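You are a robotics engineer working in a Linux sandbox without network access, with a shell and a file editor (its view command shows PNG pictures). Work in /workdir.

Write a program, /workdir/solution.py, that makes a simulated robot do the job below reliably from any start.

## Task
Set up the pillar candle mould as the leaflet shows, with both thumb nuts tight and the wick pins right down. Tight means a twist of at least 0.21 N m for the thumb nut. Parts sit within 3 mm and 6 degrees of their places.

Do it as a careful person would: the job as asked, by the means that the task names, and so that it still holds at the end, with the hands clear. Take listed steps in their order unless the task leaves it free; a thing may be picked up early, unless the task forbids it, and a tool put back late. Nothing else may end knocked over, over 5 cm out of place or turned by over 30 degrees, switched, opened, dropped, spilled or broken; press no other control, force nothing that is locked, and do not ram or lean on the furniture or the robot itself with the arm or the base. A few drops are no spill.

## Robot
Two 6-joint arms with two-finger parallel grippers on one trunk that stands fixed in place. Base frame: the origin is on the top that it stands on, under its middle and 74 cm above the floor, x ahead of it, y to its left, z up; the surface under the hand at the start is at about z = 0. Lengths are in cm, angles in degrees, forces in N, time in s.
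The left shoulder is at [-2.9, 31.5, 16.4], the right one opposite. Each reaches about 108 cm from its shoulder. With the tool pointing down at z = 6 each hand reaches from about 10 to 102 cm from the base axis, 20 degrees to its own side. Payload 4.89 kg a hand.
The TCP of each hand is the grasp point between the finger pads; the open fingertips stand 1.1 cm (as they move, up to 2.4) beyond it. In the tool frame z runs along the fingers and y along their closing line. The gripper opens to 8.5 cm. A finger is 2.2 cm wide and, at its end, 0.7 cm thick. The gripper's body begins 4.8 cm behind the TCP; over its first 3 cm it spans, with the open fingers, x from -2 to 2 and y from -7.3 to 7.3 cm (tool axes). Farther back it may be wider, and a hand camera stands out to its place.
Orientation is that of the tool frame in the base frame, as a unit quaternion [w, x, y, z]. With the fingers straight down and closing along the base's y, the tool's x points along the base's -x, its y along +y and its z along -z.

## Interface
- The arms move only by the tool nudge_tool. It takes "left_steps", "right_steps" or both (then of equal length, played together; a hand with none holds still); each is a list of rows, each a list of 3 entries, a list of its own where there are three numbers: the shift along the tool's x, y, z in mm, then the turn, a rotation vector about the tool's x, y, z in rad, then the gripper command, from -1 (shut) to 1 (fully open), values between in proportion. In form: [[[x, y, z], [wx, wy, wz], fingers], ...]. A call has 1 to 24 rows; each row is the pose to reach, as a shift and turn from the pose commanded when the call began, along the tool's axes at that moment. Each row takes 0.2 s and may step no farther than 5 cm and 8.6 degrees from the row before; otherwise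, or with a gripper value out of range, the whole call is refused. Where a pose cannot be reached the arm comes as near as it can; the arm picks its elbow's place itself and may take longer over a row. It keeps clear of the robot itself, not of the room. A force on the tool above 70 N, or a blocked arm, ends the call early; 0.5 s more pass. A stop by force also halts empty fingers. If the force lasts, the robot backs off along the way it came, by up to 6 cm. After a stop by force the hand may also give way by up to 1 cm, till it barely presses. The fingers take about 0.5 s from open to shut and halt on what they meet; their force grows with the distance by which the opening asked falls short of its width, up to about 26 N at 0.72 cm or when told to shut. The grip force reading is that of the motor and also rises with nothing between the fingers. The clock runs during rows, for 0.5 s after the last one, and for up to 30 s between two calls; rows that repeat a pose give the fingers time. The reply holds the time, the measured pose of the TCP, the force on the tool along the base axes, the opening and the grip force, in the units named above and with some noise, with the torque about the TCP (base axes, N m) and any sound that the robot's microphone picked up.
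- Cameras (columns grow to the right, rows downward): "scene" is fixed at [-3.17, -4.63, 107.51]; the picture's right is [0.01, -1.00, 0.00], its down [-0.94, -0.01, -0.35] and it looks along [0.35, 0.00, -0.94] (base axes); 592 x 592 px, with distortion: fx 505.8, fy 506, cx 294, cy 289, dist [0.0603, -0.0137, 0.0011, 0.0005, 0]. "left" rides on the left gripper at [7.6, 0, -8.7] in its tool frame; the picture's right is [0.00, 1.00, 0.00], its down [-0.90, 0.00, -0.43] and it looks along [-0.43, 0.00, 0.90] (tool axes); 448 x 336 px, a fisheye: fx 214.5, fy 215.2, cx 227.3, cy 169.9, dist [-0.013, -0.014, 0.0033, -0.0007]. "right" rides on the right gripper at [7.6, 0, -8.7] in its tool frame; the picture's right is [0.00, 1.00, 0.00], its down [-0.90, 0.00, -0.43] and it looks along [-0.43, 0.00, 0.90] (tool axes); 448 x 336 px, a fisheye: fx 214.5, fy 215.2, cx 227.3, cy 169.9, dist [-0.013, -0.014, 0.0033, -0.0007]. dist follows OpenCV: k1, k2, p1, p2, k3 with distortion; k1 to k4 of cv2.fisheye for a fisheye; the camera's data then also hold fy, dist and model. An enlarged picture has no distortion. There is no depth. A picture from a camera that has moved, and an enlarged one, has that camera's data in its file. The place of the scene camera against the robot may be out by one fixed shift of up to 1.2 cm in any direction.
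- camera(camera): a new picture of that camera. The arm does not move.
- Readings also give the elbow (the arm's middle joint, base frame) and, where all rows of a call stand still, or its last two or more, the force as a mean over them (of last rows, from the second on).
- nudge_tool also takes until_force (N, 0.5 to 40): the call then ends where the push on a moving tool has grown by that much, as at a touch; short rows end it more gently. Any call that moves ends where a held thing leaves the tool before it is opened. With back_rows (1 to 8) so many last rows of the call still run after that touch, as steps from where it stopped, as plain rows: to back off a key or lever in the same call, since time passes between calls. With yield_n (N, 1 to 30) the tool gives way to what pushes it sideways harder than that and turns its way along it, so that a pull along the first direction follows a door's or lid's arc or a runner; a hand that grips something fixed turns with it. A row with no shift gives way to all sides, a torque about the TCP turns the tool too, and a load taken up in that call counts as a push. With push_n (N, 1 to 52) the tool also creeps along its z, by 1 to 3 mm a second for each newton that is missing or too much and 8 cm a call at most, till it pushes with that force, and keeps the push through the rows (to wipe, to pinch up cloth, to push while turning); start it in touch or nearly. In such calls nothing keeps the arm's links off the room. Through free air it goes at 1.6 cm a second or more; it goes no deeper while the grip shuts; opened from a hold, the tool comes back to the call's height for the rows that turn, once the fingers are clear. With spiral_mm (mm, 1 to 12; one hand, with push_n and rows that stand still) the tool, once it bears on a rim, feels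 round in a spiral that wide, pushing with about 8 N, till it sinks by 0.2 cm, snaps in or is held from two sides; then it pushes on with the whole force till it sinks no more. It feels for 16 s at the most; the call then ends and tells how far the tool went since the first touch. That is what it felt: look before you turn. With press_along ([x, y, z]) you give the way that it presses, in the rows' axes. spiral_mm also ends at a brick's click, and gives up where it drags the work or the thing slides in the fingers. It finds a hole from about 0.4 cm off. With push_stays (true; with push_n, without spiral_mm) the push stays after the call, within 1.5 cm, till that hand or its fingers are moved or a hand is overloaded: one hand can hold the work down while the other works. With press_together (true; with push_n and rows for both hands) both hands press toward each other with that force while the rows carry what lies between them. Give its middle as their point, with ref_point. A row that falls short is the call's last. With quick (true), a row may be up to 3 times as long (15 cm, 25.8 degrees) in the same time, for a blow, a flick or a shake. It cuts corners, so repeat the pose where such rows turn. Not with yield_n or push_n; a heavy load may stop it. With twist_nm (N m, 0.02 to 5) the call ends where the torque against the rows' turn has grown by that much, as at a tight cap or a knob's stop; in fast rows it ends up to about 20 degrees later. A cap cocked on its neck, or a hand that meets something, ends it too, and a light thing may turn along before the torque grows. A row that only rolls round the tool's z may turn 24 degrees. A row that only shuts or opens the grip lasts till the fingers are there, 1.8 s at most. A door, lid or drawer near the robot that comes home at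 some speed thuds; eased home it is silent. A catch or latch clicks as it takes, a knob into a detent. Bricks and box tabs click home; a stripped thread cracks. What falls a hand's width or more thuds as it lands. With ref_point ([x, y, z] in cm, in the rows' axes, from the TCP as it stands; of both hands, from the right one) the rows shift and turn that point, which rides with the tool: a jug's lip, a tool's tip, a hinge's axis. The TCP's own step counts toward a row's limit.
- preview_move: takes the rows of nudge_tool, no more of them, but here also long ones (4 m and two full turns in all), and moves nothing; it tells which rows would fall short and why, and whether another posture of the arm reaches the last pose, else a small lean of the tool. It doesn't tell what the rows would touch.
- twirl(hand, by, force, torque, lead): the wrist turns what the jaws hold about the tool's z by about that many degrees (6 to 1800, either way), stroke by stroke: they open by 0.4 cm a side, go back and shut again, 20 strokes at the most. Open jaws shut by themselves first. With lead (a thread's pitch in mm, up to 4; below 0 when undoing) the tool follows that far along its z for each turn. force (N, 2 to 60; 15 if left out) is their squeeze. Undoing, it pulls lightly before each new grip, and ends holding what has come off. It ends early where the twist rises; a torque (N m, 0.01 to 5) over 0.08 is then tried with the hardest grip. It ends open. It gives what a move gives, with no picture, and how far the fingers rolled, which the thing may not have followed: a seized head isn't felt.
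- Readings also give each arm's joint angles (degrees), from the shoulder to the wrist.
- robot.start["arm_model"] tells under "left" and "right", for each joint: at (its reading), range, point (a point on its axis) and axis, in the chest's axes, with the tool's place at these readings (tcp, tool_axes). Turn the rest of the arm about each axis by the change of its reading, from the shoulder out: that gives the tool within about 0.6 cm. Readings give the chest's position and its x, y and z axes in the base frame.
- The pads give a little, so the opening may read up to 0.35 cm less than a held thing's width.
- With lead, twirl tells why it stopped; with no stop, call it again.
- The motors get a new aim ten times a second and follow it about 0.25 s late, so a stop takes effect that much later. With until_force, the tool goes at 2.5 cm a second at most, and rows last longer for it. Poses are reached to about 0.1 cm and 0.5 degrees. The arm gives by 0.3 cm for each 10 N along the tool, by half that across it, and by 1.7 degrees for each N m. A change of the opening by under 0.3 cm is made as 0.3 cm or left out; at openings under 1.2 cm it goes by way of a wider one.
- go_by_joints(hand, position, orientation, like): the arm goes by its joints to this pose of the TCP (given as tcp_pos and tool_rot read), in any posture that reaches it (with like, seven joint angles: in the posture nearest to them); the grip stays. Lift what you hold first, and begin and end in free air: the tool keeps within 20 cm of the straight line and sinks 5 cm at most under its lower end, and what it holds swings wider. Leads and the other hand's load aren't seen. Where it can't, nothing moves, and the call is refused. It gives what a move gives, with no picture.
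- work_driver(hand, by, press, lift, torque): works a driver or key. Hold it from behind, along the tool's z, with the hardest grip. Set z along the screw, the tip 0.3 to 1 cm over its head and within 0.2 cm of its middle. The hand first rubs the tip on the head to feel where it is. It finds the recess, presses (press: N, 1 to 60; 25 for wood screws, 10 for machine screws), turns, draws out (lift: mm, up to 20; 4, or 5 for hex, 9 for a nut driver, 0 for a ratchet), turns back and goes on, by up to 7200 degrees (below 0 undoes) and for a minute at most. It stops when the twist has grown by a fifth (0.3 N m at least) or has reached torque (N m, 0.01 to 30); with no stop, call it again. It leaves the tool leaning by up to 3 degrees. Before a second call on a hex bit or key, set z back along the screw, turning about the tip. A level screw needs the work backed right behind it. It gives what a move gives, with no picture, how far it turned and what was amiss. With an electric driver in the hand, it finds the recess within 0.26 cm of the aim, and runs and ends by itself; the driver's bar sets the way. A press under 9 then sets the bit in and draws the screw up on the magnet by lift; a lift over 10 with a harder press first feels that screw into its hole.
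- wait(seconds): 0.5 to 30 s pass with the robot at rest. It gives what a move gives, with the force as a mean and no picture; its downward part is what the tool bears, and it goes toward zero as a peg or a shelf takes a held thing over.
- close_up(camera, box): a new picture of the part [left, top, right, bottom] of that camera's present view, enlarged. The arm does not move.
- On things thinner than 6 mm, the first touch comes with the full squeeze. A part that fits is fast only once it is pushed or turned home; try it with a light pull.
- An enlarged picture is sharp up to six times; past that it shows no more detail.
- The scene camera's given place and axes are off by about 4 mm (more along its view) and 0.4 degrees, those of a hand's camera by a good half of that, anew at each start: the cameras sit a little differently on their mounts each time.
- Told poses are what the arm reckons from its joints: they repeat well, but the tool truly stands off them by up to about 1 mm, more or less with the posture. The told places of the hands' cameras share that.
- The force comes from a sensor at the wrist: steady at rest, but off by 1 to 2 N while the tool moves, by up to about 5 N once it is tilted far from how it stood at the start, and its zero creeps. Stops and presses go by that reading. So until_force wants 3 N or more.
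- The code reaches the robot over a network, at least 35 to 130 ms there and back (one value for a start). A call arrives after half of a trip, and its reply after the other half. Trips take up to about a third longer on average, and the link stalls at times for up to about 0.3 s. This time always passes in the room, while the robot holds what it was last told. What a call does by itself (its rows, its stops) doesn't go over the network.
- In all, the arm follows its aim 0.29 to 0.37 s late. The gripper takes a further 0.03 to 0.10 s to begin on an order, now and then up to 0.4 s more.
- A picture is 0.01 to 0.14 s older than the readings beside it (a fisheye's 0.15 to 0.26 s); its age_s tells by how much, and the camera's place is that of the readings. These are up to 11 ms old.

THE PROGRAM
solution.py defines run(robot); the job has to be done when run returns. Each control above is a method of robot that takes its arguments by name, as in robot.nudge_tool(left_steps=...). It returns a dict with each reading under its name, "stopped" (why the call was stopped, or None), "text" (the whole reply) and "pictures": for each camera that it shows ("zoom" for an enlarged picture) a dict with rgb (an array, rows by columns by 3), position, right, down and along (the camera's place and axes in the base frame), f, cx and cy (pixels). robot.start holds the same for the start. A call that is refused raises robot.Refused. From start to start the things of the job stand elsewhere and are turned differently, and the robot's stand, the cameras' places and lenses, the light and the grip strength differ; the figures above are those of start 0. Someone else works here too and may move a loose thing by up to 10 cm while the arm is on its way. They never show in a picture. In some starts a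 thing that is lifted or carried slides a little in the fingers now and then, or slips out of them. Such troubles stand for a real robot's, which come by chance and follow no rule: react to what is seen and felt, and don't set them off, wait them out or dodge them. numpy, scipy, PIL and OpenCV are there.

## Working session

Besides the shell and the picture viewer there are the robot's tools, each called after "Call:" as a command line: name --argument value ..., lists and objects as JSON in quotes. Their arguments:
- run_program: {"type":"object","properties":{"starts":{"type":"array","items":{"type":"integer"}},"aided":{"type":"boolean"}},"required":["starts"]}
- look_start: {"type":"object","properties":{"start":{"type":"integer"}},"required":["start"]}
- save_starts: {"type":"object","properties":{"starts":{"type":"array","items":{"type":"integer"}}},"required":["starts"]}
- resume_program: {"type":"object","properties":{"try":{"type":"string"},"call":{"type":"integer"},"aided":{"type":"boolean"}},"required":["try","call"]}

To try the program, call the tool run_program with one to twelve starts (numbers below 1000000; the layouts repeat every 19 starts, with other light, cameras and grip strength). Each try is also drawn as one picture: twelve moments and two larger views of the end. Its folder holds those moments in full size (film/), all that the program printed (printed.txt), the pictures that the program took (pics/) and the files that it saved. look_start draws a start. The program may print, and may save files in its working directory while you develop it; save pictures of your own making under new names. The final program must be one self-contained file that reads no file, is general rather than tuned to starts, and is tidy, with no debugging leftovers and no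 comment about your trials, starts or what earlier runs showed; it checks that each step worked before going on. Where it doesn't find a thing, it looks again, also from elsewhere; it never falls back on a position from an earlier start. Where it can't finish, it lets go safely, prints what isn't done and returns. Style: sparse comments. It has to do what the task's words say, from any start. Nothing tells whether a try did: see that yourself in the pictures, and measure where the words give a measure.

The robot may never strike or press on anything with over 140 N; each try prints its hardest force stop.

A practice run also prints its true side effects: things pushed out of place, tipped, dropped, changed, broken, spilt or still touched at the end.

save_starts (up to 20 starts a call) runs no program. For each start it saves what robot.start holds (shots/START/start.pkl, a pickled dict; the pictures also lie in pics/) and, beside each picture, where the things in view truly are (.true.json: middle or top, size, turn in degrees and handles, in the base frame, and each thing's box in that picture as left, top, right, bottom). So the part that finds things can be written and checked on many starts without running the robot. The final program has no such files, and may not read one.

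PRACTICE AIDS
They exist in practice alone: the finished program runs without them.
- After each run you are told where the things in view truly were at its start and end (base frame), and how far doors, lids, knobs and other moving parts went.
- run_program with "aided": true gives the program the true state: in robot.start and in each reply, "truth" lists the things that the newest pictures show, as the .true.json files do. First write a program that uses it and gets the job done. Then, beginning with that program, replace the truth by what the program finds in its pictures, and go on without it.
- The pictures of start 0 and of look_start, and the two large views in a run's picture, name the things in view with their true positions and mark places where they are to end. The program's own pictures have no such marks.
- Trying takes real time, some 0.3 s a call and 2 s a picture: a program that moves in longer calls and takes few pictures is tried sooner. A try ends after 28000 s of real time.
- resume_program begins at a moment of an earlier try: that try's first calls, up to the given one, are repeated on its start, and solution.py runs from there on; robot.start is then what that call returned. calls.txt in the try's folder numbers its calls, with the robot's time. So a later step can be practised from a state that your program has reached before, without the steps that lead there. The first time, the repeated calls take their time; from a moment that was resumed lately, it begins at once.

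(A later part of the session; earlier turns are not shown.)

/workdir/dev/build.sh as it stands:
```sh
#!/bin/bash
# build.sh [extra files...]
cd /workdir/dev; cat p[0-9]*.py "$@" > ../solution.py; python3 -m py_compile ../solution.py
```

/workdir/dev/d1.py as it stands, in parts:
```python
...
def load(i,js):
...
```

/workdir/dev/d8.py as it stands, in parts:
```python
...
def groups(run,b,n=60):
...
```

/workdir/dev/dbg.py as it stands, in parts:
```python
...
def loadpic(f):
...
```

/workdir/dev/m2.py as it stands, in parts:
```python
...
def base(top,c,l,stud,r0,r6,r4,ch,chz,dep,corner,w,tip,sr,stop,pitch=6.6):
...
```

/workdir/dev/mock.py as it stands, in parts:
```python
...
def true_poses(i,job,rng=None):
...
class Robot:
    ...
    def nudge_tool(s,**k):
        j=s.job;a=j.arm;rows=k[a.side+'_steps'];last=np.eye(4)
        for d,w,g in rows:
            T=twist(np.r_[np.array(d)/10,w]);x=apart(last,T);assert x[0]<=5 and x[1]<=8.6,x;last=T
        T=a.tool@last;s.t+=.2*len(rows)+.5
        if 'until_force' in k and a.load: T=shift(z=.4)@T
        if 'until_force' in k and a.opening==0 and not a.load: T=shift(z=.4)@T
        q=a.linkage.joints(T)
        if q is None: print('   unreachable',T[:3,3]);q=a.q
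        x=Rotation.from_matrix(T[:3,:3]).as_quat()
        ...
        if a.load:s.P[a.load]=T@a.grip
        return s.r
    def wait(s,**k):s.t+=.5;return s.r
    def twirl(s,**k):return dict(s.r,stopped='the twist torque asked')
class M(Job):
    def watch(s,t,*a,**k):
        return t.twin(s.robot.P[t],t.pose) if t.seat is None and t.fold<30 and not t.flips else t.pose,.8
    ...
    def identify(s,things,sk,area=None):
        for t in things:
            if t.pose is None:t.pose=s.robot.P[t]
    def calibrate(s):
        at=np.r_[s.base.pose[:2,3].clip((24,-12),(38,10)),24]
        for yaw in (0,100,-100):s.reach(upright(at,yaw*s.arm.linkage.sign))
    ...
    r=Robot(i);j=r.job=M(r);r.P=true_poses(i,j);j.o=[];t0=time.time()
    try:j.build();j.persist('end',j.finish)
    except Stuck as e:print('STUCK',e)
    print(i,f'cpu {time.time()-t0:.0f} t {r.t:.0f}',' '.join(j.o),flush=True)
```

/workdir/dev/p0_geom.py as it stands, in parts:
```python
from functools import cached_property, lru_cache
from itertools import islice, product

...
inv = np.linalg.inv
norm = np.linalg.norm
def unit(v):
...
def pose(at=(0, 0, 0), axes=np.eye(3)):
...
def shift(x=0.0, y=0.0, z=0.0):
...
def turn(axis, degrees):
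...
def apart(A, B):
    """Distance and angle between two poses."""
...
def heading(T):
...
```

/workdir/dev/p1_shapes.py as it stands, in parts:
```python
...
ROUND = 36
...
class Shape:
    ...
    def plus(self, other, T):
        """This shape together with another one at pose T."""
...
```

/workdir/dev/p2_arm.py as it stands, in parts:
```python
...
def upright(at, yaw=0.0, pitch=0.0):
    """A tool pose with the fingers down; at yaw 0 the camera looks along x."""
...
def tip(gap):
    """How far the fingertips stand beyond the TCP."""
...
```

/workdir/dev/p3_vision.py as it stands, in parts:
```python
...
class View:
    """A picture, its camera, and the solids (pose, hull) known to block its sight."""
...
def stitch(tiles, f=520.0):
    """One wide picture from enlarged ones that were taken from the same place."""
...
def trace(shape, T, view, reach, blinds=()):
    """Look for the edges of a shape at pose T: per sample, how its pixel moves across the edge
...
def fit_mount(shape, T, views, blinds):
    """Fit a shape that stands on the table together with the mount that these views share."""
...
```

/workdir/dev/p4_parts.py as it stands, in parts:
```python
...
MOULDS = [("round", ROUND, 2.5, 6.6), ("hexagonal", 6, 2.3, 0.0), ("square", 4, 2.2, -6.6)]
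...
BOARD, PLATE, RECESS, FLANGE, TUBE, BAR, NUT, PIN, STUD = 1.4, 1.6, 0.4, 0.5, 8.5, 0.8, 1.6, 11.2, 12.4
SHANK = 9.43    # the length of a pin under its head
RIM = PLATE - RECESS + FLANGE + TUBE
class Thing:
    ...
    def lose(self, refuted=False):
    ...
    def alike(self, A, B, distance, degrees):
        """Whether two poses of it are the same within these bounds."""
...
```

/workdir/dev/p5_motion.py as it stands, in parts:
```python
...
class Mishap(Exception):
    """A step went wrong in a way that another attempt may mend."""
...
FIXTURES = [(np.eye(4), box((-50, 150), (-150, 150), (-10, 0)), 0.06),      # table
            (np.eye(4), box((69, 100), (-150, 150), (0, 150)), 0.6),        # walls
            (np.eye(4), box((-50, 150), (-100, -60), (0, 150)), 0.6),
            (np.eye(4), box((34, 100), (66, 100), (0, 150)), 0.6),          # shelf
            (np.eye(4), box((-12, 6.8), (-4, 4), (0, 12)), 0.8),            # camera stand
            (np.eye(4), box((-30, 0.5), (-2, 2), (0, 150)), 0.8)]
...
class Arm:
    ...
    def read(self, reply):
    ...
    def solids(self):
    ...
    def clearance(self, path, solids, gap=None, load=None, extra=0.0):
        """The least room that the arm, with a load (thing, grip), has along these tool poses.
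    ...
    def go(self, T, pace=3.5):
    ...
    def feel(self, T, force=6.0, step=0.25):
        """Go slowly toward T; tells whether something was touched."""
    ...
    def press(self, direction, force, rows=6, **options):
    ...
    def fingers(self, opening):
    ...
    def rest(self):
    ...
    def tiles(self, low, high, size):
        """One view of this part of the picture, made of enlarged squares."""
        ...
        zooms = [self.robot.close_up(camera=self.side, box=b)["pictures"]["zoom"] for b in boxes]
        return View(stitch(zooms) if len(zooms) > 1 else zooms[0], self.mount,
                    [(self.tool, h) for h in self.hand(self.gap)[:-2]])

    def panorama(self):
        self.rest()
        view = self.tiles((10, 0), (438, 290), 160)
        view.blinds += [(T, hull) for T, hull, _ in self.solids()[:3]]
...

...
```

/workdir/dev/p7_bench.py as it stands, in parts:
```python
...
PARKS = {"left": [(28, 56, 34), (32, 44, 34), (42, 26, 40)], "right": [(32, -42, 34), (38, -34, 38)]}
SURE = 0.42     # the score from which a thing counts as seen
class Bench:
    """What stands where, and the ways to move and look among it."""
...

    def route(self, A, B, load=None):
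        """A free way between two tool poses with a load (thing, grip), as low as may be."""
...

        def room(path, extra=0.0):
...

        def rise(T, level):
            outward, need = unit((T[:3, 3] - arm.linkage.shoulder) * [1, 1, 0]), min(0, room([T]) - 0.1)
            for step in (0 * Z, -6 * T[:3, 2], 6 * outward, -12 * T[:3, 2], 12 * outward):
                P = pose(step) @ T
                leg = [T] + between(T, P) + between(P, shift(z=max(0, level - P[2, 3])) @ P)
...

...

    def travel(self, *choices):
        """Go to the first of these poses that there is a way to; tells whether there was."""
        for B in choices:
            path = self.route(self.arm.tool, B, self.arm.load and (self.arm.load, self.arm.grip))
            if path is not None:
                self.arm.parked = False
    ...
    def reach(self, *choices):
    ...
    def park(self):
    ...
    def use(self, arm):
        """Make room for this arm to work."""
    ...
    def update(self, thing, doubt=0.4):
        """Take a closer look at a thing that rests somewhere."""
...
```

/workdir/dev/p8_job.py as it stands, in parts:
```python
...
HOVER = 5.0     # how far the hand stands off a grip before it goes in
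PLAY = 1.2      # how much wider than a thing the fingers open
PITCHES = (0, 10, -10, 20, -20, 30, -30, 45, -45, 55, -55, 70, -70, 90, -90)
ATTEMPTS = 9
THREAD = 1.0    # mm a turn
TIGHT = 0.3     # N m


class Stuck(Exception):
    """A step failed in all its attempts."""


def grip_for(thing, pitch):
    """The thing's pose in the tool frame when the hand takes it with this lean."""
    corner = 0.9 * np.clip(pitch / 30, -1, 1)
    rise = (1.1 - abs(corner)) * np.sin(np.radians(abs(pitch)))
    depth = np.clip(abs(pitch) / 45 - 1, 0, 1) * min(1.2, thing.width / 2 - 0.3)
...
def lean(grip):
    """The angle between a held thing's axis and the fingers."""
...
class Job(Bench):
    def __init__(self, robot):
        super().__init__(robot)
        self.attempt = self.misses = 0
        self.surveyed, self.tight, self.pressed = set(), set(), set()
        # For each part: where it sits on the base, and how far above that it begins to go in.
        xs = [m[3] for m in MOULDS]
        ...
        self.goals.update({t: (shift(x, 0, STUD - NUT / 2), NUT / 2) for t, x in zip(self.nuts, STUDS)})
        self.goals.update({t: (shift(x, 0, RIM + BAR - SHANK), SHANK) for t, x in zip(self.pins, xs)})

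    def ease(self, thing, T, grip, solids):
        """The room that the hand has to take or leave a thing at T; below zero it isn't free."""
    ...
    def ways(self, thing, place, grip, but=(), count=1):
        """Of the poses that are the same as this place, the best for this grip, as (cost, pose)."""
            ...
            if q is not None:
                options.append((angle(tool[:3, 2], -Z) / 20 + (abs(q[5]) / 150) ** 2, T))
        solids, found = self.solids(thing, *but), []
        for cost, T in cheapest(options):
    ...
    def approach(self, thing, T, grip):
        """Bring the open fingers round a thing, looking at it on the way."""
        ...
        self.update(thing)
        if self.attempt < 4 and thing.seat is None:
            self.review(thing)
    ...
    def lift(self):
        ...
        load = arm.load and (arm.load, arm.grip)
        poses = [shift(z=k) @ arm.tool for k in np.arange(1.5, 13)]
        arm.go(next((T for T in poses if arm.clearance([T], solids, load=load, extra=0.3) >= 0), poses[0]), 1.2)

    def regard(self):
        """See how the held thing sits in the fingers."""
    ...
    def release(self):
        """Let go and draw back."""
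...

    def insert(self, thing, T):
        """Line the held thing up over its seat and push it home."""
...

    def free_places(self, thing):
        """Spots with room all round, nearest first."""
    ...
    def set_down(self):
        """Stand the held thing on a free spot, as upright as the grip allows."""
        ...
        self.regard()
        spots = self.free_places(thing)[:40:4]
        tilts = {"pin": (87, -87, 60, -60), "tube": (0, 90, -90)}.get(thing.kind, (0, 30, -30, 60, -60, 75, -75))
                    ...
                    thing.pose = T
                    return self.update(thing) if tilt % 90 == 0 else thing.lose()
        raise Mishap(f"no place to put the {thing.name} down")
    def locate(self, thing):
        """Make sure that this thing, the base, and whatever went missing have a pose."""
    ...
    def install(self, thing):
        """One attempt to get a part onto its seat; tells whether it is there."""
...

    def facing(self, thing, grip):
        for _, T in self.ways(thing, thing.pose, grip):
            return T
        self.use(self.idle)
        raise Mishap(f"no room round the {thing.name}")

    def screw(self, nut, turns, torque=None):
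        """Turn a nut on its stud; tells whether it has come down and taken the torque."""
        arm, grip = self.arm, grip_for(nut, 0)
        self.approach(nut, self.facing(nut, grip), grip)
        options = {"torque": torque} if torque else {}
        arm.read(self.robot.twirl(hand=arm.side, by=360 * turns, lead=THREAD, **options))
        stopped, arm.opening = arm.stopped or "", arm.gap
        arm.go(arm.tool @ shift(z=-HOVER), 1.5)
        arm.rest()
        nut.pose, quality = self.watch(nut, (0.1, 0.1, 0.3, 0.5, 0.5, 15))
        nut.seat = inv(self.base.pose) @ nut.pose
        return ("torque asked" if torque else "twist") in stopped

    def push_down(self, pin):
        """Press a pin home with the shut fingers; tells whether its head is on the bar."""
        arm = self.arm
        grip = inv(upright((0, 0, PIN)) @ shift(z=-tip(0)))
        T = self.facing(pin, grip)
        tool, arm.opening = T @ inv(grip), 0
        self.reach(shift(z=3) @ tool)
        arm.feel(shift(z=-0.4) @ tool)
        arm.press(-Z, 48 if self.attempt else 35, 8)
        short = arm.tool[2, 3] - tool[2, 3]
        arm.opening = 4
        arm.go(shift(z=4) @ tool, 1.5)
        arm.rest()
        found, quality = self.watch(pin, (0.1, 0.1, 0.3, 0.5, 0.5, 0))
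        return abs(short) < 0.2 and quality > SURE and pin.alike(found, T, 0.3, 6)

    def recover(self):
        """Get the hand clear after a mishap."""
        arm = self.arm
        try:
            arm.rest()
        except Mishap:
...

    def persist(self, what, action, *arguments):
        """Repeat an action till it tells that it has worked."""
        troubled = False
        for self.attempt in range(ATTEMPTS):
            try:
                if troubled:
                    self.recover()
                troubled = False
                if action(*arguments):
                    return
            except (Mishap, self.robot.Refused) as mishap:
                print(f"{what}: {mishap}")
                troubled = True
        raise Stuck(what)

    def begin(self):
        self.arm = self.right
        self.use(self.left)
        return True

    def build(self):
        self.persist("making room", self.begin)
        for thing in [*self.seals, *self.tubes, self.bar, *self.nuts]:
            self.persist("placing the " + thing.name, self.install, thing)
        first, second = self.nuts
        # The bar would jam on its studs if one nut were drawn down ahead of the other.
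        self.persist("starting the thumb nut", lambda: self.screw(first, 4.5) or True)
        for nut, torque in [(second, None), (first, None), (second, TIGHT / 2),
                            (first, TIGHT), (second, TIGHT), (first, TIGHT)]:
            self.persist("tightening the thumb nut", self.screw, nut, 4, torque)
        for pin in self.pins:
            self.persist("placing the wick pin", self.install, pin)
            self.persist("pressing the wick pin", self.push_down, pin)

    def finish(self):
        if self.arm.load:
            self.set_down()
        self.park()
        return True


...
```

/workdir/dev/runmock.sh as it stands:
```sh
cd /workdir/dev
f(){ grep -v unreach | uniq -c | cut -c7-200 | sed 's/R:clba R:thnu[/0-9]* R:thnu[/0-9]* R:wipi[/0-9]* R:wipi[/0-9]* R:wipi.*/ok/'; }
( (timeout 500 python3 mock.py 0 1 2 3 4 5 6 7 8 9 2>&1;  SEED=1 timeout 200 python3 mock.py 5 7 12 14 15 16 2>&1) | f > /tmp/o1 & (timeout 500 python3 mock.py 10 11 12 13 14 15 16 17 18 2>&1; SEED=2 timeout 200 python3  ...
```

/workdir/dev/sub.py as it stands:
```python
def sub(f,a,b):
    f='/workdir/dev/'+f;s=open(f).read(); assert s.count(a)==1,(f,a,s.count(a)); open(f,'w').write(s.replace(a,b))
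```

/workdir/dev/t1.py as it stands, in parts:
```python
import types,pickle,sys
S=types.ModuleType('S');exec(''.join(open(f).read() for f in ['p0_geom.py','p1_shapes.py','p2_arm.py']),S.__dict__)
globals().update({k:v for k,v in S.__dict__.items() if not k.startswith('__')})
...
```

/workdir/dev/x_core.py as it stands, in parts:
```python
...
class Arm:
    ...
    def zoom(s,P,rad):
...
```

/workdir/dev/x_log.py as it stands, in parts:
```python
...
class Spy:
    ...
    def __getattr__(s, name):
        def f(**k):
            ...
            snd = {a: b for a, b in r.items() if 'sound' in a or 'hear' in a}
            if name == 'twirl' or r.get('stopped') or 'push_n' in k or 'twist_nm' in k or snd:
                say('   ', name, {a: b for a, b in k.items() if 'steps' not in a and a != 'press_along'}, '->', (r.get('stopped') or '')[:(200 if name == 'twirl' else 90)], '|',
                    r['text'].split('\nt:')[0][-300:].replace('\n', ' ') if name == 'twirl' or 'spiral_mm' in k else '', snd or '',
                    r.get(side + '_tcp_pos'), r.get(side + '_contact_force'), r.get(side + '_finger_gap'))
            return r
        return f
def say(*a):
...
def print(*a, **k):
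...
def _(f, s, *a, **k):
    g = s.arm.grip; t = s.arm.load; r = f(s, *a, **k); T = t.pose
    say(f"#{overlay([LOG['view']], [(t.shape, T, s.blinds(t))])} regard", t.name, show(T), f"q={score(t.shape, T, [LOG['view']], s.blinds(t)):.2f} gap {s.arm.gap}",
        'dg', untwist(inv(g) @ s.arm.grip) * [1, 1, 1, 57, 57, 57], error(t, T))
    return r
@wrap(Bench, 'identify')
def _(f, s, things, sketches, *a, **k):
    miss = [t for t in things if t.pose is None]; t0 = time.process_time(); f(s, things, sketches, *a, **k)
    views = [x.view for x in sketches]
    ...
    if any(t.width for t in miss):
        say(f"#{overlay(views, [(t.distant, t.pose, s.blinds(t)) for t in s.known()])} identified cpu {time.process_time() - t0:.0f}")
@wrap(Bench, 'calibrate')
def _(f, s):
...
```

```bash
cd /workdir/dev; cat > t6.py <<'EOF'
from d8 import *
for run in ('014_start22','014_start19'):
    fs=sorted(glob.glob(f'/workdir/runs/{run}/pics/*zoom.png'),key=lambda f:int(f.split('/')[-1].split('_')[0]))[6:12]
    P=[loadpic(f) for f in fs];print(run,[(p['rgb'].shape[:2],round(p['f']),round(p['cx']),round(p['cy']),p.get('age_s')) for p in P])
    W=[]
    for t in P:
        k=520/t['f'];M=np.array([[k,0,600-k*t['cx']],[0,k,600-k*t['cy']]]);g=cv2.cvtColor(t['rgb'],cv2.COLOR_RGB2GRAY).astype(np.float32)
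        W.append((cv2.warpAffine(g,M,(1200,1200)),cv2.warpAffine(np.ones_like(g),M,(1200,1200))>.99))
    for a,b in ((0,1),(1,2),(0,3),(1,4),(2,5),(3,4),(4,5)):
        m=W[a][1]&W[b][1];ys,xs=np.where(m);s=np.s_[ys.min():ys.max(),xs.min():xs.max()]
        A,B=W[a][0][s].copy(),W[b][0][s].copy();print(a,b,A.shape,np.array(cv2.phaseCorrelate(A,B,cv2.createHanningWindow(A.shape[::-1],cv2.CV_32F))[0]),end='; ')
    print()
run='014_start22'
class R:start=pickle.load(open(f'/workdir/shots/3/start.pkl','rb'))
b=Bench(R);P=true_poses(3,b);V=groups(run,b,40);far=[v for v in V if v.told[2,3]>40][:4];T,m,q=fit_mount(b.base.shape,P[b.base],far,[])
ims=[]
for v in (far[1],far[3]):
    im=v.rgb.copy()
    for t in (b.base,*b.tubes,*b.seals[1:]):
        tr=trace(t.shape,T if t is b.base else P[t],v,0)
        for p in tr['uv']:cv2.circle(im,(int(p[0]*16),int(p[1]*16)),10,(255,0,0),-1,cv2.LINE_AA,4)
    ims.append(im)
Image.fromarray(np.hstack([ims[0][50:850,450:1150],ims[1][200:1000,490:1190]])).save('/tmp/a.png')
EOF
python3 t6.py
```

```text
014_start22 [((448, 448), 214, 458, 458, 0.188), ((448, 448), 417, 234, 467, 0.166), ((448, 448), 214, -10, 458, 0.186), ((448, 448), 182, 389, 58, 0.183), ((448, 448), 502, 234, 105, 0.17), ((448, 448), 183, 56, 56, 0.167)]
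0 1 (555, 265) [0.21 0.49]; 1 2 (555, 240) [-0.3  -0.37]; 0 3 (139, 573) [ 0.2  -0.28]; 1 4 (83, 462) [ 0.14 -0.07]; 2 5 (132, 574) [ 0.06 -0.33]; 3 4 (462, 406) [0.86 0.63]; 4 5 (462, 379) [-0.79 -0.76]; 
014_start19 [((448, 448), 214, 458, 458, 0.218), ((448, 448), 417, 234, 467, 0.194), ((448, 448), 214, -10, 458, 0.204), ((448, 448), 182, 389, 58, 0.194), ((448, 448), 502, 234, 105, 0.194), ((448, 448), 183, 56, 56, 0.204)]
0 1 (555, 265) [0.19 0.29]; 1 2 (555, 240) [-0.4  -0.42]; 0 3 (139, 573) [-0.08 -0.03]; 1 4 (83, 462) [ 0.2  -0.09]; 2 5 (132, 574) [-0.31  0.3 ]; 3 4 (462, 406) [0.85 0.26]; 4 5 (462, 379) [-0.61 -0.56]; 
```

View /tmp/a.png

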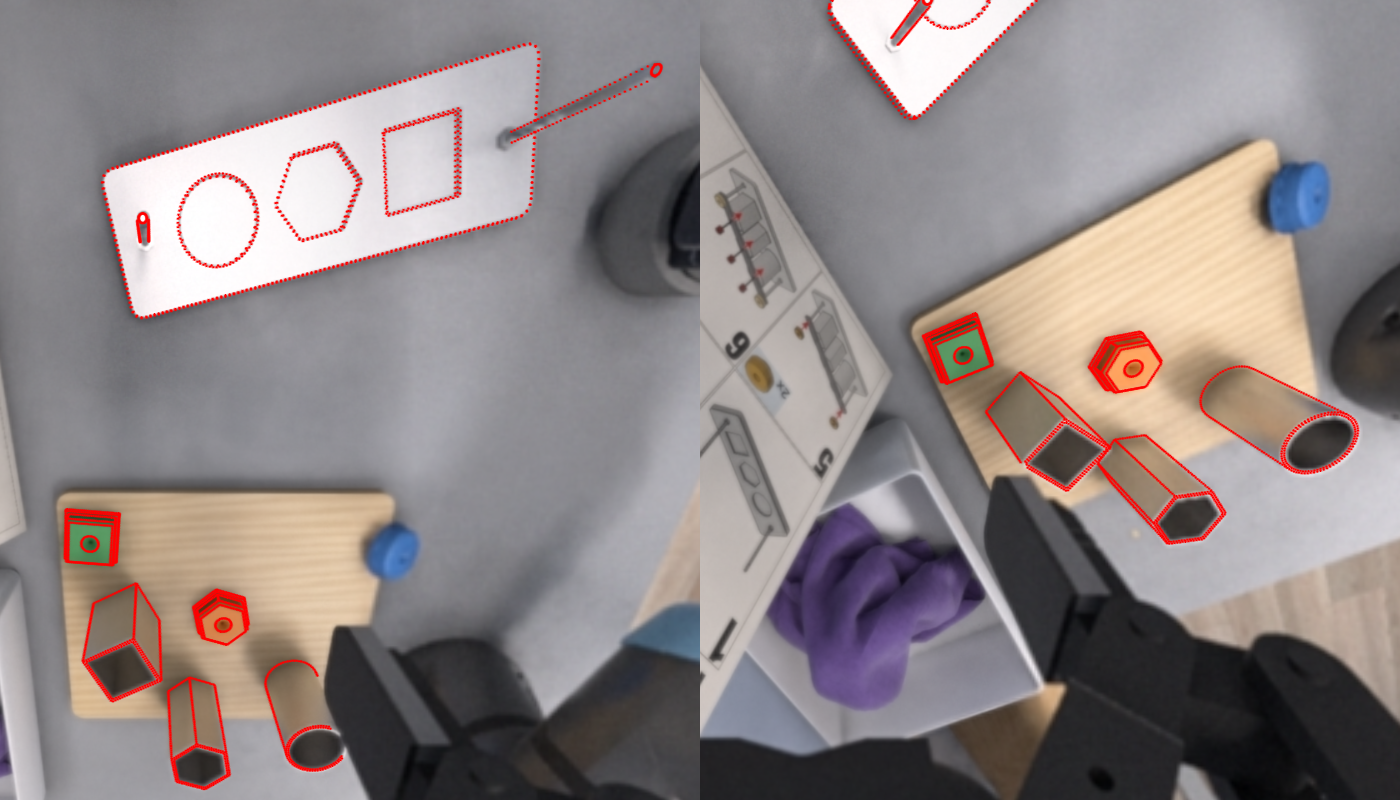

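```bash
cd /workdir/dev; python3 - <<'EOF'
from sub import sub
sub('p5_motion.py','''        return View(stitch(zooms) if''','''        zooms = [dict(z, cx=z["cx"] - 0.5, cy=z["cy"] - 0.5) for z in zooms]
        return View(stitch(zooms) if''')
sub('p5_motion.py','self.tiles((10, 0), (438, 290), 160)','self.tiles((58, 6), (396, 286), 126)')
sub('p8_job.py','70, -70, 90, -90)\nATTEMPTS = 9','70, -70, 90, -90, 120, -120)\nATTEMPTS = 12')
sub('p8_job.py','TIGHT = 0.3     # N m\n','SNUG, TIGHT = 0.15, 0.33    # N m\nDROP = 1.0      # how far short of home a pin is let go\n')
sub('p8_job.py','''    corner = 0.9 * np.clip(pitch / 30, -1, 1)
''','''    if abs(pitch) > 90:     # for one that is upside down
        return grip_for(thing, np.sign(pitch) * 180 - pitch) @ shift(z=2 * thing.bounds.centre[2]) @ turn(Y, 180)
    if abs(pitch) == 45 and thing.kind == "pin":    # for one that lies
        return inv(upright((0, 0, SHANK), 0, pitch) @ shift(-0.3 * np.sign(pitch), 0, -tip(thing.width)))
    corner = 0.9 * np.clip(pitch / 30, -1, 1)
''')
sub('p8_job.py','''        self.attempt = self.misses = 0
        self.surveyed, self.tight, self.pressed = set(), set(), set()
''','''        self.troubles = 0       # mishaps in this step
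        self.misses = 0         # tries to seat the held thing
        self.surveyed = set()
        self.chance = np.random.default_rng(0)
''')
sub('p8_job.py','(shift(x, 0, RIM + BAR - SHANK), SHANK) for','(shift(x, 0, RIM + BAR - SHANK + DROP), SHANK - DROP)\n                           for')
sub('p8_job.py','''(abs(q[5]) / 150) ** 2, T))''','''(abs(q[5]) / 150) ** 2
                                + self.chance.random() * max(0, self.troubles - 1) / 2, T))''')
sub('p8_job.py','if self.attempt < 4 and thing.seat is None:','if self.troubles < 4 and thing.seat is None:')
sub('p8_job.py','''        poses = [shift(z=k) @ arm.tool for k in np.arange(1.5, 13)]
        arm.go(next((T for T in poses if arm.clearance([T], solids, load=load, extra=0.3) >= 0), poses[0]), 1.2)
''','''        poses = [shift(z=k) @ arm.tool for k in np.arange(1.5, 13)]
        poses[1:] = takewhile(lambda T: arm.clearance([T], [], load=load) >= 0, poses[1:])
        arm.go(next((T for T in poses if arm.clearance([T], solids, load=load, extra=0.3) >= 0), poses[0]), 1.2)
''')
sub('p0_geom.py','import islice, product','import islice, product, takewhile')
s=open('p8_job.py').read()
a,b=s.index('    def insert('),s.index('    def free_places(')
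s=s[:a]+'''    def aim(self, thing, seat):
        """Look at what a part goes into; gives the pose of its seat."""
        self.update(self.base, 0.3)
        if thing in self.pins:
            T, quality = self.watch(self.bar, (0.1, 0.1, 0.1, 0.3, 0.3, 0.3), (0.3, 0.1))
            if quality > SURE:
                return T @ inv(self.bar.seat) @ seat
        return self.base.pose @ seat

    def insert(self, thing, T):
        """Line the held thing up over its seat and push it home."""
        arm, entry = self.arm, self.goals[thing][1]
        seat = inv(self.base.pose) @ T
        for _ in range(5):
            self.regard()
            T = self.aim(thing, seat)
            if self.ease(thing, T, arm.grip, self.solids()) < -0.6:
                raise Mishap(f"the {thing.name} has shifted in the fingers")
            tool = shift(z=entry + 0.35) @ T @ inv(arm.grip)
            distance, degrees = apart(tool @ arm.grip, thing.pose)
            arm.go(tool, 1.0)
            if distance < 0.15 and degrees < 1.0:
                break
        self.misses += 1
        pin = thing in self.pins
        arm.feel(shift(z=0 if pin else -0.4) @ T @ inv(arm.grip), 4 if pin else 6)
        for force in {"seal": (15, 30, 48), "tube": (15, 30, 48), "pin": ()}.get(thing.kind, (8,)):
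            arm.press(-Z, force)
            if not 0.2 < thing.pose[2, 3] - T[2, 3] < entry - 0.1:
                break
        if not -0.5 < thing.pose[2, 3] - T[2, 3] < (1.0 if pin else 0.22):
            raise Mishap(f"the {thing.name} didn't go in")
        self.release()
        thing.pose = T
        found, quality = self.watch(thing, (0.2, 0.2, 0.6 if pin else 0.3, 2, 2, 3 * (thing.fold != ROUND)))
        if quality < SURE or not thing.alike(found, T, 1.2 if pin else 0.3, 5):
            thing.lose()
            raise Mishap(f"the {thing.name} isn't seated")
        thing.seat = seat
        self.base.distant = self.base.distant.plus(thing.distant, seat)

'''+s[b:]
s=s.replace("self.free_places(thing)[:40:4]","self.free_places(thing)[3 * self.troubles:][:40:4]")
a,b=s.index('    def facing('),s.index('    def recover(')
s=s[:a]+'''    def facing(self, thing, grip):
        """The pose of a seated thing that suits this grip, for an arm that has room there."""
        for arm in (self.right, self.left):
            self.use(arm)
            for _, T in self.ways(thing, thing.pose, grip):
                return T
        raise Mishap(f"no room round the {thing.name}")

    def twirl(self, turns, torque):
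        """Turn what is between the fingers, for as long as it goes; tells whether it took the torque."""
        arm, calls = self.arm, int(np.ceil(abs(turns) / 3.3))
        for _ in range(calls):
            arm.read(self.robot.twirl(hand=arm.side, by=360 * turns / calls, torque=torque,
                                      lead=THREAD * np.sign(turns)))
            arm.opening = arm.gap
            if arm.stopped:
                break
        return "torque asked" in (arm.stopped or "")

    def screw(self, nut, turns, torque):
        """Turn a nut on its stud; tells whether it has come down on the bar and taken the torque."""
        self.locate(nut)
        if nut.seat is None and not self.install(nut):
            return False
        grip, seat = grip_for(nut, 0), nut.seat
        self.approach(nut, self.facing(nut, grip), grip)
        arm, held = self.arm, self.twirl(turns, torque)
        arm.go(arm.tool @ shift(z=-HOVER), 1.5)
        arm.rest()
        self.update(self.base, 0.3)
        nut.pose = shift(z=nut.pose[2, 3] - (self.base.pose @ seat)[2, 3]) @ self.base.pose @ seat
        nut.pose, quality = self.watch(nut, (0.1, 0.1, 0.4, 0.5, 0.5, 15))
        nut.seat = inv(self.base.pose) @ nut.pose
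        if quality < SURE:
            nut.lose()
            raise Mishap("the thumb nut isn't on its stud")
        if held and nut.seat[2, 3] > RIM + BAR + 0.38:
            self.unscrew(nut)
            raise Mishap("the thumb nut bound on its thread")
        return held

    def unscrew(self, nut):
        grip = grip_for(nut, 0)
        self.approach(nut, self.facing(nut, grip), grip)
        self.twirl(-3, 2 * TIGHT)
        self.arm.fingers(nut.width + PLAY)
        nut.seat = None

    def push_down(self, pin):
        """Press a pin home with the shut fingers; tells whether its head is on the bar."""
        self.locate(pin)
        if pin.seat is None and not self.install(pin):
            return False
        grip = inv(upright((0, 0, PIN)) @ shift(z=-tip(0)))
        pin.seat = shift(z=-DROP) @ self.goals[pin][0]
        pin.pose = self.base.pose @ pin.seat
        seat = inv(self.base.pose) @ self.facing(pin, grip)
        arm = self.arm
        arm.opening = 4
        self.reach(shift(z=4) @ self.base.pose @ seat @ inv(grip))
        arm.rest()
        T = self.aim(pin, seat)
        tool = T @ inv(grip)
        arm.fingers(0)
        arm.go(shift(z=2.2) @ tool, 1.0)
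        arm.feel(shift(z=-0.4) @ tool)
        for force in (30, 52):
            arm.press(-Z, force, 8)
        short = arm.tool[2, 3] - tool[2, 3]
        arm.go(shift(z=4) @ tool, 1.5)
        arm.fingers(4)
        arm.rest()
        found, quality = self.watch(pin, (0.1, 0.1, 0.4, 0.5, 0.5, 0))
        if quality < SURE:
            pin.lose()
            raise Mishap("the wick pin isn't in its hole")
        return short < 0.2 and pin.alike(found, T, 0.3, 6)

'''+s[b:]
s=s[:s.index('    def persist(')]+'''    def persist(self, what, action, *arguments):
        """Repeat an action till it tells that it has worked; tells whether it did."""
        troubled, self.troubles = False, 0
        for _ in range(ATTEMPTS):
            try:
                if troubled:
                    self.recover()
                troubled = False
                if action(*arguments):
                    return True
            except (Mishap, self.robot.Refused) as mishap:
                print(f"{what}: {mishap}")
                troubled = True
                self.troubles += 1
        return False

    def begin(self):
        self.arm = self.right
        self.use(self.left)
        return True

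    def run_down(self, nut):
        """Turn a nut nearly down: drawn tight ahead of the other, it would lever the bar up."""
        return self.screw(nut, 6, SNUG) or nut.seat is not None

    def finish(self):
        if self.arm.load:
            self.set_down()
        self.park()
        return True

    def steps(self):
        first, second = self.nuts
        yield "making room", self.begin
        for thing in [*self.seals, *self.tubes, self.bar, *self.nuts]:
            yield "placing the " + thing.name, self.install, thing
        yield "running a thumb nut down", self.run_down, first
        for nut, torque in [(second, SNUG), (first, TIGHT), (second, TIGHT), (first, TIGHT)]:
            yield "tightening the thumb nuts", self.screw, nut, 9.9, torque
        for pin, mould in zip(self.pins, MOULDS):
            yield f"setting the {mould[0]} tube's wick pin", self.push_down, pin


def run(robot):
    job = Job(robot)
    steps = list(job.steps())
    while steps and job.persist(*steps[0]):
        steps.pop(0)
    if not job.persist("drawing back", job.finish):
        steps.append(("drawing back",))
    if steps:
        print("Not done: " + ", ".join(dict.fromkeys(step[0] for step in steps)) + ".")
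    else:
        print("The mould is set up.")
'''
s=s.replace('''class Stuck(Exception):
    """A step failed in all its attempts."""


''','')
open('p8_job.py','w').write(s)
sub('x_log.py','''r['text'].split('\\nt:')[0][-300:].replace('\\n', ' ') if name == 'twirl' or 'spiral_mm' in k else \'\'''','''' '.join(l for l in r['text'].split('\\n') if not l.startswith(('left_', 'right_', 'chest', 't:')))[:400] if name == 'twirl' else \'\'''')
sub('x_log.py','''            if name == 'twirl' or r.get('stopped')''','''            odd = [l for l in r['text'].split('\\n') if any(w in l for w in ('sound', 'thud', 'click', 'crack', 'heard'))]
            if odd: say('!! sound', odd)
            if name == 'twirl' or r.get('stopped')''')
sub('x_log.py','''r = f(s, *a, **k); T = t.pose
''','''r = f(s, *a, **k); T = t.pose
    if t in s.seals:
        S_ = s.arm.tool @ np.diag([1, min(1, s.arm.gap / t.width), 1, 1]) @ inv(s.arm.tool); T = S_ @ T
''')
sub('x_log.py',"t0 = time.process_time(); f(s, things, sketches, *a, **k)","t0 = time.process_time(); res = f(s, things, sketches, *a, **k)")
sub('x_log.py',"""identified cpu {time.process_time() - t0:.0f}")
""","""identified cpu {time.process_time() - t0:.0f}", [t.name for t in res])
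    return res
""")
sub('mock.py','''    try:j.build();j.persist('end',j.finish)
    except Stuck as e:print('STUCK',e)''','''    for st in [*j.steps(),('end',j.finish)]:
        if not j.persist(*st):print('STUCK',st[0]);break''')
sub('mock.py',"if t.pose is None:t.pose=s.robot.P[t]\n","if t.pose is None:t.pose=s.robot.P[t]\n        return []\n")
sub('mock.py',"if 'until_force' in k and a.load: T","if 'until_force' in k and a.load and a.load.kind!='pin': T")
sub('mock.py',"def twirl(s,**k):return dict(s.r,stopped='the twist torque asked')","""def twirl(s,**k):
        j=s.job;n=min(j.nuts,key=lambda n:norm(n.middle-j.arm.tool[:3,3]));n.pose=n.pose.copy();n.pose[2,3]=11
        return dict(s.r,stopped='the twist torque asked')""")
EOF
bash runmock.sh
```

```text
2 running a thumb nut down: the thumb nut bound on its thread
1 STUCK running a thumb nut down
1 0 cpu 17 t 829 rose/10 hese/10 sqse rotu hetu sqtu R:clba R:thnu R:thnu R:thnu R:thnu R:thnu R:thnu R:thnu R:thnu R:thnu R:thnu R:thnu R:thnu R:thnu
2 running a thumb nut down: the thumb nut bound on its thread
1 STUCK running a thumb nut down
1 1 cpu 25 t 841 rose/10 hese sqse rotu hetu sqtu/45 >(34,50) R:sqtu/30 R:clba R:thnu/10 R:thnu R:thnu R:thnu R:thnu R:thnu R:thnu R:thnu R:thnu R:thnu R:thnu R:thnu R:thnu
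2 placing the round seal: no free way for the left arm
1 STUCK placing the round seal
1 2 cpu 52 t 48 
2 running a thumb nut down: the thumb nut bound on its thread
1 STUCK running a thumb nut down
1 3 cpu 17 t 846 rotu/20 >(24,14) rose/20 hese sqse rotu hetu sqtu R:clba R:thnu R:thnu R:thnu R:thnu R:thnu R:thnu R:thnu R:thnu R:thnu R:thnu R:thnu R:thnu R:thnu
2 running a thumb nut down: the thumb nut bound on its thread
1 STUCK running a thumb nut down
1 4 cpu 16 t 857 rotu/30 >(34,50) rose/10 hese sqse rotu hetu sqtu R:clba R:thnu R:thnu R:thnu R:thnu R:thnu R:thnu R:thnu R:thnu R:thnu R:thnu R:thnu R:thnu R:thnu
2 running a thumb nut down: the thumb nut bound on its thread
1 STUCK running a thumb nut down
1 5 cpu 18 t 906 rotu/45 >(42,4) rose/30 hese sqse/10 rotu hetu sqtu/70 >(36,50) sqtu/45 >(38,50) sqtu R:clba R:thnu R:thnu R:thnu R:thnu R:thnu R:thnu R:thnu R:thnu/10 R:thnu R:thnu R:thnu R:th
2 making room: no free way for the right arm
1 STUCK making room
1 6 cpu 4 t 15 
2 running a thumb nut down: the thumb nut bound on its thread
1 STUCK running a thumb nut down
1 7 cpu 38 t 1076 rose/20 hese sqse rotu/70 >(34,50) rotu/55 >(28,-20) R:rotu hetu sqtu/70 >(32,14) sqtu/30 R:clba R:thnu/10 R:thnu thnu thnu thnu thnu thnu thnu thnu thnu thnu thnu thnu
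2 making room: no free way for the right arm
1 STUCK making room
1 8 cpu 5 t 15 
2 making room: no free way for the right arm
1 STUCK making room
1 9 cpu 4 t 15 
2 running a thumb nut down: the thumb nut bound on its thread
1 STUCK running a thumb nut down
1 5 cpu 18 t 885 rotu/45 >(42,4) rose/30 hese sqse/10 rotu hetu sqtu/90 >(36,50) sqtu/45 >(38,50) sqtu R:clba R:thnu R:thnu R:thnu R:thnu R:thnu R:thnu R:thnu R:thnu R:thnu R:thnu R:thnu R:thnu 
2 running a thumb nut down: the thumb nut bound on its thread
1 STUCK running a thumb nut down
1 7 cpu 24 t 1028 rose/20 hese sqse rotu/55 >(38,48) rotu hetu sqtu/45 >(32,14) sqtu R:clba R:thnu/10 R:thnu thnu thnu thnu thnu thnu thnu thnu thnu thnu thnu thnu
2 running a thumb nut down: the thumb nut bound on its thread
1 STUCK running a thumb nut down
1 12 cpu 19 t 865 rotu/20 >(34,50) rose/10 hese sqse rotu hetu sqtu/45 >(40,50) sqtu R:clba R:thnu R:thnu R:thnu R:thnu R:thnu R:thnu R:thnu R:thnu R:thnu R:thnu R:thnu R:thnu R:thnu
2 making room: no free way for the right arm
1 STUCK making room
1 14 cpu 4 t 15 
2 making room: no free way for the right arm
1 STUCK making room
1 15 cpu 4 t 15 
2 running a thumb nut down: the thumb nut bound on its thread
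1 STUCK running a thumb nut down
1 16 cpu 22 t 858 rose/45 >(30,16) rose hese sqse rotu/55 >(42,18) rotu hetu sqtu R:clba R:thnu/10 R:thnu/10 R:thnu R:thnu R:thnu R:thnu R:thnu R:thnu R:thnu R:thnu R:thnu R:thnu R:thnu
2 running a thumb nut down: the thumb nut bound on its thread
1 STUCK running a thumb nut down
1 10 cpu 19 t 885 rotu/10 >(24,16) rose/30 hese hetu >(34,20) sqse rotu hetu sqtu/90 >(30,20) sqtu/45 >(30,20) sqtu R:clba R:thnu R:thnu R:thnu R:thnu R:thnu R:thnu R:thnu R:thnu R:thnu R:thnu R
2 making room: no free way for the right arm
1 STUCK making room
1 11 cpu 5 t 15 
2 running a thumb nut down: the thumb nut bound on its thread
1 STUCK running a thumb nut down
1 12 cpu 19 t 887 rotu/20 >(34,50) rose/10 hese sqse rotu hetu sqtu/70 >(40,50) sqtu/45 >(40,50) sqtu R:clba R:thnu R:thnu R:thnu R:thnu R:thnu R:thnu R:thnu R:thnu R:thnu R:thnu R:thnu R:thnu R
2 running a thumb nut down: the thumb nut bound on its thread
1 STUCK running a thumb nut down
1 13 cpu 16 t 860 rotu/10 >(36,44) rose hese sqse rotu hetu sqtu R:clba R:thnu/10 R:thnu R:thnu R:thnu R:thnu R:thnu R:thnu R:thnu R:thnu R:thnu R:thnu R:thnu/10 R:thnu
```

```bash
cd /workdir/dev; python3 - <<'EOF'
from sub import sub
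sub('p8_job.py','''        nut.pose = shift(z=nut.pose[2, 3] - (self.base.pose @ seat)[2, 3]) @ self.base.pose @ seat
''','''        sunk = min(seat[2, 3] - RIM - BAR, np.inf if held else turns * THREAD / 10)
        nut.pose = shift(z=-sunk) @ self.base.pose @ seat
''')
sub('p7_bench.py','''            for step in (0 * Z, -6 * T[:3, 2], 6 * outward, -12 * T[:3, 2], 12 * outward):
''','''            ways = (-T[:3, 2], outward, -np.sign(T[1, 3]) * Y)
            for step in [0 * Z] + [length * way for length in (6, 12, 20) for way in ways]:
''')
sub('mock.py',"        j=s.job;n=min(j.nuts,key=lambda n:norm(n.middle-j.arm.tool[:3,3]));n.pose=n.pose.copy();n.pose[2,3]=11\n","")
EOF
sed -i 's/R:wipi\.\*\/ok/R:wipi.*\/ok/' runmock.sh; bash runmock.sh
```

```text
1 0 cpu 8 t 480 rose/10 hese/10 sqse rotu hetu sqtu ok
1 1 cpu 16 t 505 rose/10 hese sqse rotu hetu sqtu/45 >(34,50) R:sqtu/30 ok
1 2 cpu 10 t 522 rotu/20 >(36,46) rose hese sqse rotu hetu sqtu ok
1 3 cpu 8 t 498 rotu/20 >(24,14) rose/20 hese sqse rotu hetu sqtu ok
1 4 cpu 9 t 526 rotu/30 >(34,50) rose/10 hese sqse rotu hetu sqtu ok
1 5 cpu 12 t 570 rotu/45 >(42,4) rose/30 hese sqse/10 rotu hetu sqtu/70 >(36,50) sqtu/45 >(38,50) sqtu ok
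2 making room: no free way for the right arm
1 STUCK making room
1 6 cpu 5 t 15 
1 7 cpu 24 t 611 rose/20 hese sqse rotu/70 >(34,50) rotu/55 >(28,-20) R:rotu hetu sqtu/70 >(32,14) sqtu/30 ok
1 8 cpu 9 t 503 rotu/20 >(36,48) rose hese/30 sqse rotu hetu sqtu ok
1 9 cpu 9 t 519 rotu/30 >(40,-8) rose/20 hese sqse rotu hetu sqtu ok
1 5 cpu 12 t 557 rotu/45 >(42,4) rose/30 hese sqse/10 rotu hetu sqtu/90 >(36,50) sqtu/45 >(38,50) sqtu ok
1 7 cpu 12 t 580 rose/20 hese sqse rotu/55 >(38,48) rotu hetu sqtu/45 >(32,14) sqtu ok
1 12 cpu 9 t 533 rotu/20 >(34,50) rose/10 hese sqse rotu hetu sqtu/45 >(40,50) sqtu ok
1 14 cpu 9 t 555 rose/10 hese sqse rotu/45 >(24,10) rotu hetu sqtu/70 >(36,44) sqtu/45 >(36,44) sqtu ok
1 15 cpu 11 t 569 rose hese sqtu >(34,50) sqse rotu/90 >(48,8) rotu/45 >(48,8) rotu hetu sqtu ok
1 16 cpu 17 t 551 rose/45 >(30,16) rose hese sqse rotu/55 >(42,18) rotu hetu sqtu ok
1 10 cpu 11 t 562 rotu/10 >(24,16) rose/30 hese hetu >(34,20) sqse rotu hetu sqtu/90 >(30,20) sqtu/45 >(30,20) sqtu ok
1 11 cpu 9 t 516 rotu/20 >(36,42) rose hese sqse/10 rotu hetu sqtu ok
1 12 cpu 9 t 556 rotu/20 >(34,50) rose/10 hese sqse rotu hetu sqtu/70 >(40,50) sqtu/45 >(40,50) sqtu ok
1 13 cpu 8 t 510 rotu/10 >(36,44) rose hese sqse rotu hetu sqtu ok
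1 14 cpu 9 t 556 rose/10 hese sqse rotu/55 >(24,10) rotu hetu sqtu/70 >(36,44) sqtu/45 >(36,44) sqtu ok
6 placing the round tube: no place to put the round tube down
1 15 cpu 163 t 563 rose hese sqtu >(34,50) sqse rotu/45 >(44,48) rotu hetu sqtu ok
1 16 cpu 28 t 559 rose/45 >(30,16) rose hese sqse rotu/55 >(42,18) rotu hetu sqtu ok
1 17 cpu 9 t 490 rose hese sqse rotu hetu sqtu ok
1 18 cpu 9 t 513 rotu >(36,48) rose/30 hese sqse rotu hetu sqtu ok
1 5 cpu 15 t 556 rotu/45 >(42,4) rose/30 hese sqse/10 rotu hetu sqtu/90 >(36,50) sqtu/45 >(38,50) sqtu ok
1 7 cpu 18 t 585 rose/20 hese sqse rotu/55 >(40,50) rotu hetu sqtu/55 >(32,14) sqtu ok
1 12 cpu 12 t 535 rotu/20 >(34,50) rose/10 hese sqse rotu hetu sqtu/45 >(40,50) sqtu ok
1 14 cpu 14 t 558 rose/10 hese sqse rotu/90 >(24,10) rotu/45 >(24,10) rotu hetu sqtu/55 >(36,44) sqtu ok
1 15 cpu 11 t 543 rose hese sqtu >(34,50) sqse rotu/45 >(48,8) rotu hetu sqtu ok
1 16 cpu 15 t 547 rose/45 >(30,16) rose hese sqse rotu/55 >(42,18) rotu hetu sqtu ok
```

```bash
cd /workdir/dev; cat > t6.py <<'EOF'
from mock import *
for i in range(19):
    r=Robot(i);j=r.job=M(r)
    for a in j.arms:
        c=np.array([a.clearance([a.tool],[f]) for f in FIXTURES])
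        if c.min()<0:print(i,a.side,a.tool[:3,3],a.q,c)
r=Robot(6);j=r.job=M(r);j.arm=j.right;print(j.left.tool[:3,3],j.right.tool[:3,3],[j.arm.clearance([upright(p)],j.solids()) for p in PARKS['right']],j.arm.clearance([j.arm.tool],j.left.solids()))
r=Robot(15);j=r.job=M(r);r.P=true_poses(15,j);j.o=[]
sd=M.set_down
def f(s):
    a=s.arm
    if a.load.name=='round tube':
        print(a.tool[:3].round(2),[round(a.clearance([shift(z=k)@a.tool],s.solids(),a.load.width,(a.load,a.grip)),2) for k in np.arange(-1.5,6)],bool(s.route(a.tool,upright((36,10,28)),(a.load,a.grip))),lean(a.grip),len(s.free_places(a.load)))
        pickle.dump(([(t.pose,t.seat) for t in (s.base,*s.parts,*s.props)],a.tool,a.grip),open('/tmp/s15.pkl','wb'));raise SystemExit
    sd(s)
M.set_down=f
for st in j.steps():j.persist(*st)
EOF
python3 t6.py
```

```text
6 right [ 65.33 -28.19  30.04] [ 0.4 14.1 80.8 94.9 90.   0.4] [ 3.   -3.72  3.    3.    3.    3.  ]
8 right [ 24.62 -64.14  34.11] [-77.4 -32.9 113.8  80.9  90.2 -77.4] [  3.     3.   -20.47   3.     3.     3.  ]
9 right [ 46.77 -51.23  30.78] [-31.5 -13.  107.1  94.2  90.  -31.5] [ 3.    3.   -7.57  3.    3.    3.  ]
11 right [ 48.07 -53.9   29.72] [-33.7 -10.  106.4  96.4  90.  -33.7] [ 3.  3. -9.  3.  3.  3.]
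14 right [ 36.11 -52.97  35.07] [-44.7 -27.7 110.   82.4  90.1 -44.8] [ 3.    3.   -3.74  3.    3.    3.  ]
15 right [ 42.94 -59.98  33.03] [-45.  -14.2 104.7  90.6  90.1 -45. ] [  3.     3.   -13.54   3.     3.     3.  ]
17 right [ 50.32 -51.96  29.64] [-29.9  -7.5 104.4  97.   89.9 -29.9] [ 3.  3. -9.  3.  3.  3.]
18 right [ 42.63 -50.79  34.22] [-34.4 -19.3 106.6  87.5  90.1 -34.4] [ 3.    3.   -5.33  3.    3.    3.  ]
[54.17 14.67 30.03] [ 65.33 -28.19  30.04] [3.0, 3.0] 3.0
[[ 0.71  0.32 -0.63 18.78]
 [ 0.11 -0.93 -0.35 31.45]
 [-0.7   0.17 -0.7   5.83]] [np.float64(-2.02), np.float64(0.86), np.float64(0.2), np.float64(-0.45), np.float64(-1.11), np.float64(-1.77), np.float64(-2.42), np.float64(-3.08)] False 45.00000000006959 51
```

```bash
cd /workdir/dev; python3 - <<'EOF'
from sub import sub
sub('p7_bench.py','''-np.sign(T[1, 3]) * Y)''','''unit([36 - T[0, 3], -T[1, 3], 0]))''')
sub('p7_bench.py','def route(self, A, B, load=None):','def route(self, A, B, load=None, slack=0.0):')
sub('p7_bench.py','''            outward, need = unit((T[:3, 3] - arm.linkage.shoulder) * [1, 1, 0]), min(0, room([T]) - 0.1)
''','''            outward, need = unit((T[:3, 3] - arm.linkage.shoulder) * [1, 1, 0]), min(-slack, room([T]) - 0.1)
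''')
sub('p7_bench.py','''        for B in choices:
            path = self.route(self.arm.tool, B, self.arm.load and (self.arm.load, self.arm.grip))
''','''        load = self.arm.load and (self.arm.load, self.arm.grip)
        for slack, B in product((0, 0.45), choices):
            path = self.route(self.arm.tool, B, load, slack)
''')
EOF
timeout 250 python3 mock.py 6 8 15 | cut -c1-150; ./build.sh x_log.py
```

```text
Traceback (most recent call last):
  File "/workdir/dev/mock.py", line 76, in <module>
    if not j.persist(*st):print('STUCK',st[0]);break
           ~~~~~~~~~^^^^^
  File "/workdir/solution.py", line 1600, in persist
    return r
    
  File "/workdir/solution.py", line 1554, in push_down
    say('   ', name, {a: b for a, b in k.items() if 'steps' not in a and a != 'press_along'}, '->', (r.get('stopped') or '')[:(200 if name == 'twirl' else 90)], '|',
                        ^^^^^^^^^^^^^^^^^
  File "/workdir/solution.py", line 1499, in install
    def begin(self):
        ^^^^^^^^^^^^
  File "/workdir/dev/mock.py", line 70, in set_down
    t=s.arm.load;Job.set_down(s);s.o.append(f'>({t.middle[0]:.0f},{t.middle[1]:.0f})')
                                                 ^^^^^^^^
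  File "/workdir/solution.py", line 514, in middle
    def lose(self):
               ^^^^
  File "/workdir/solution.py", line 45, in apply
    return points @ T[:3, :3].T + T[:3, 3]
                    ~^^^^^^^^
TypeError: 'NoneType' object is not subscriptable
```

```bash
cd /workdir/dev; python3 - <<'EOF'
from sub import sub
sub('p8_job.py','return self.update(thing) if tilt % 90 == 0 else thing.lose()','return thing.lose() if 0 < abs(tilt) < 80 else self.update(thing)')
EOF
cat > t6.py <<'EOF'
from mock import *
for i in (6,7):
  r=Robot(i);j=r.job=M(r);r.P=true_poses(i,j);j.o=[]
  for st in list(j.steps())[:8]:j.persist(*st)
  print(j.base.pose[:3,3],heading(j.base.pose),j.arm.side,j.left.q,j.left.tool[:3,3]);j.use(j.right)
  for t in (*j.nuts,*j.pins):
    T=j.base.pose@j.goals[t][0];g=grip_for(t,0);o=[]
    for y in range(0,360,45):
        P=T@turn(Z,y)
        o.append((round(float(j.ease(t,P,g,j.solids(t))),1),round(float(j.ease(t,P,g,j.left.solids())),1)))
    print(t.name,T[:3,3],o)
EOF
python3 t6.py
```

```text
[34.5 16.6  0. ] 166.99999999983297 right [-63.39 -37.66 115.62  77.96  90.   -63.39] [28. 56. 34.]
thumb nut [45.8  13.99 11.6 ] [(2.6, 3.0), (2.6, 3.0), (2.6, 3.0), (2.6, 3.0), (2.6, 3.0), (2.6, 3.0), (2.6, 3.0), (2.6, 3.0)]
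thumb nut [23.2  19.21 11.6 ] [(-1.5, -1.5), (-1.9, -1.9), (-1.8, -1.8), (-2.8, -2.8), (-2.8, -2.8), (-1.9, -1.9), (-1.8, -1.8), (-1.5, -1.5)]
wick pin [28.07 18.08  2.57] [(0.5, 0.5), (0.5, 0.5), (0.3, 0.3), (-0.4, -0.4), (-0.8, -0.8), (0.5, 0.5), (0.3, 0.3), (0.5, 0.5)]
wick pin [34.5  16.6   2.57] [(3.0, 3.0), (3.0, 3.0), (3.0, 3.0), (2.4, 2.4), (2.3, 2.3), (3.0, 3.0), (3.0, 3.0), (3.0, 3.0)]
wick pin [40.93 15.12  2.57] [(3.0, 3.0), (3.0, 3.0), (3.0, 3.0), (3.0, 3.0), (3.0, 3.0), (3.0, 3.0), (3.0, 3.0), (3.0, 3.0)]
[25.1 -0.9  0. ] -29.00000000033102 right [-63.37 -37.65 115.65  78.    90.   -63.37] [28. 56. 34.]
thumb nut [14.95  4.72 11.6 ] [(-1.4, -1.4), (-1.4, -1.4), (-1.4, -1.4), (-1.4, -1.4), (-1.4, -1.4), (-1.4, -1.4), (-inf, -inf), (-1.4, -1.4)]
thumb nut [35.25 -6.52 11.6 ] [(2.6, 3.0), (2.6, 3.0), (2.6, 3.0), (2.6, 3.0), (2.6, 3.0), (2.6, 3.0), (2.6, 3.0), (2.6, 3.0)]
wick pin [30.87 -4.1   2.57] [(3.0, 3.0), (3.0, 3.0), (3.0, 3.0), (3.0, 3.0), (3.0, 3.0), (3.0, 3.0), (3.0, 3.0), (3.0, 3.0)]
wick pin [25.1  -0.9   2.57] [(3.0, 3.0), (3.0, 3.0), (3.0, 3.0), (3.0, 3.0), (3.0, 3.0), (3.0, 3.0), (3.0, 3.0), (3.0, 3.0)]
wick pin [19.33  2.3   2.57] [(0.8, 0.8), (0.8, 0.8), (0.8, 0.8), (0.8, 0.8), (0.8, 0.8), (0.8, 0.8), (-inf, -inf), (0.8, 0.8)]
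```

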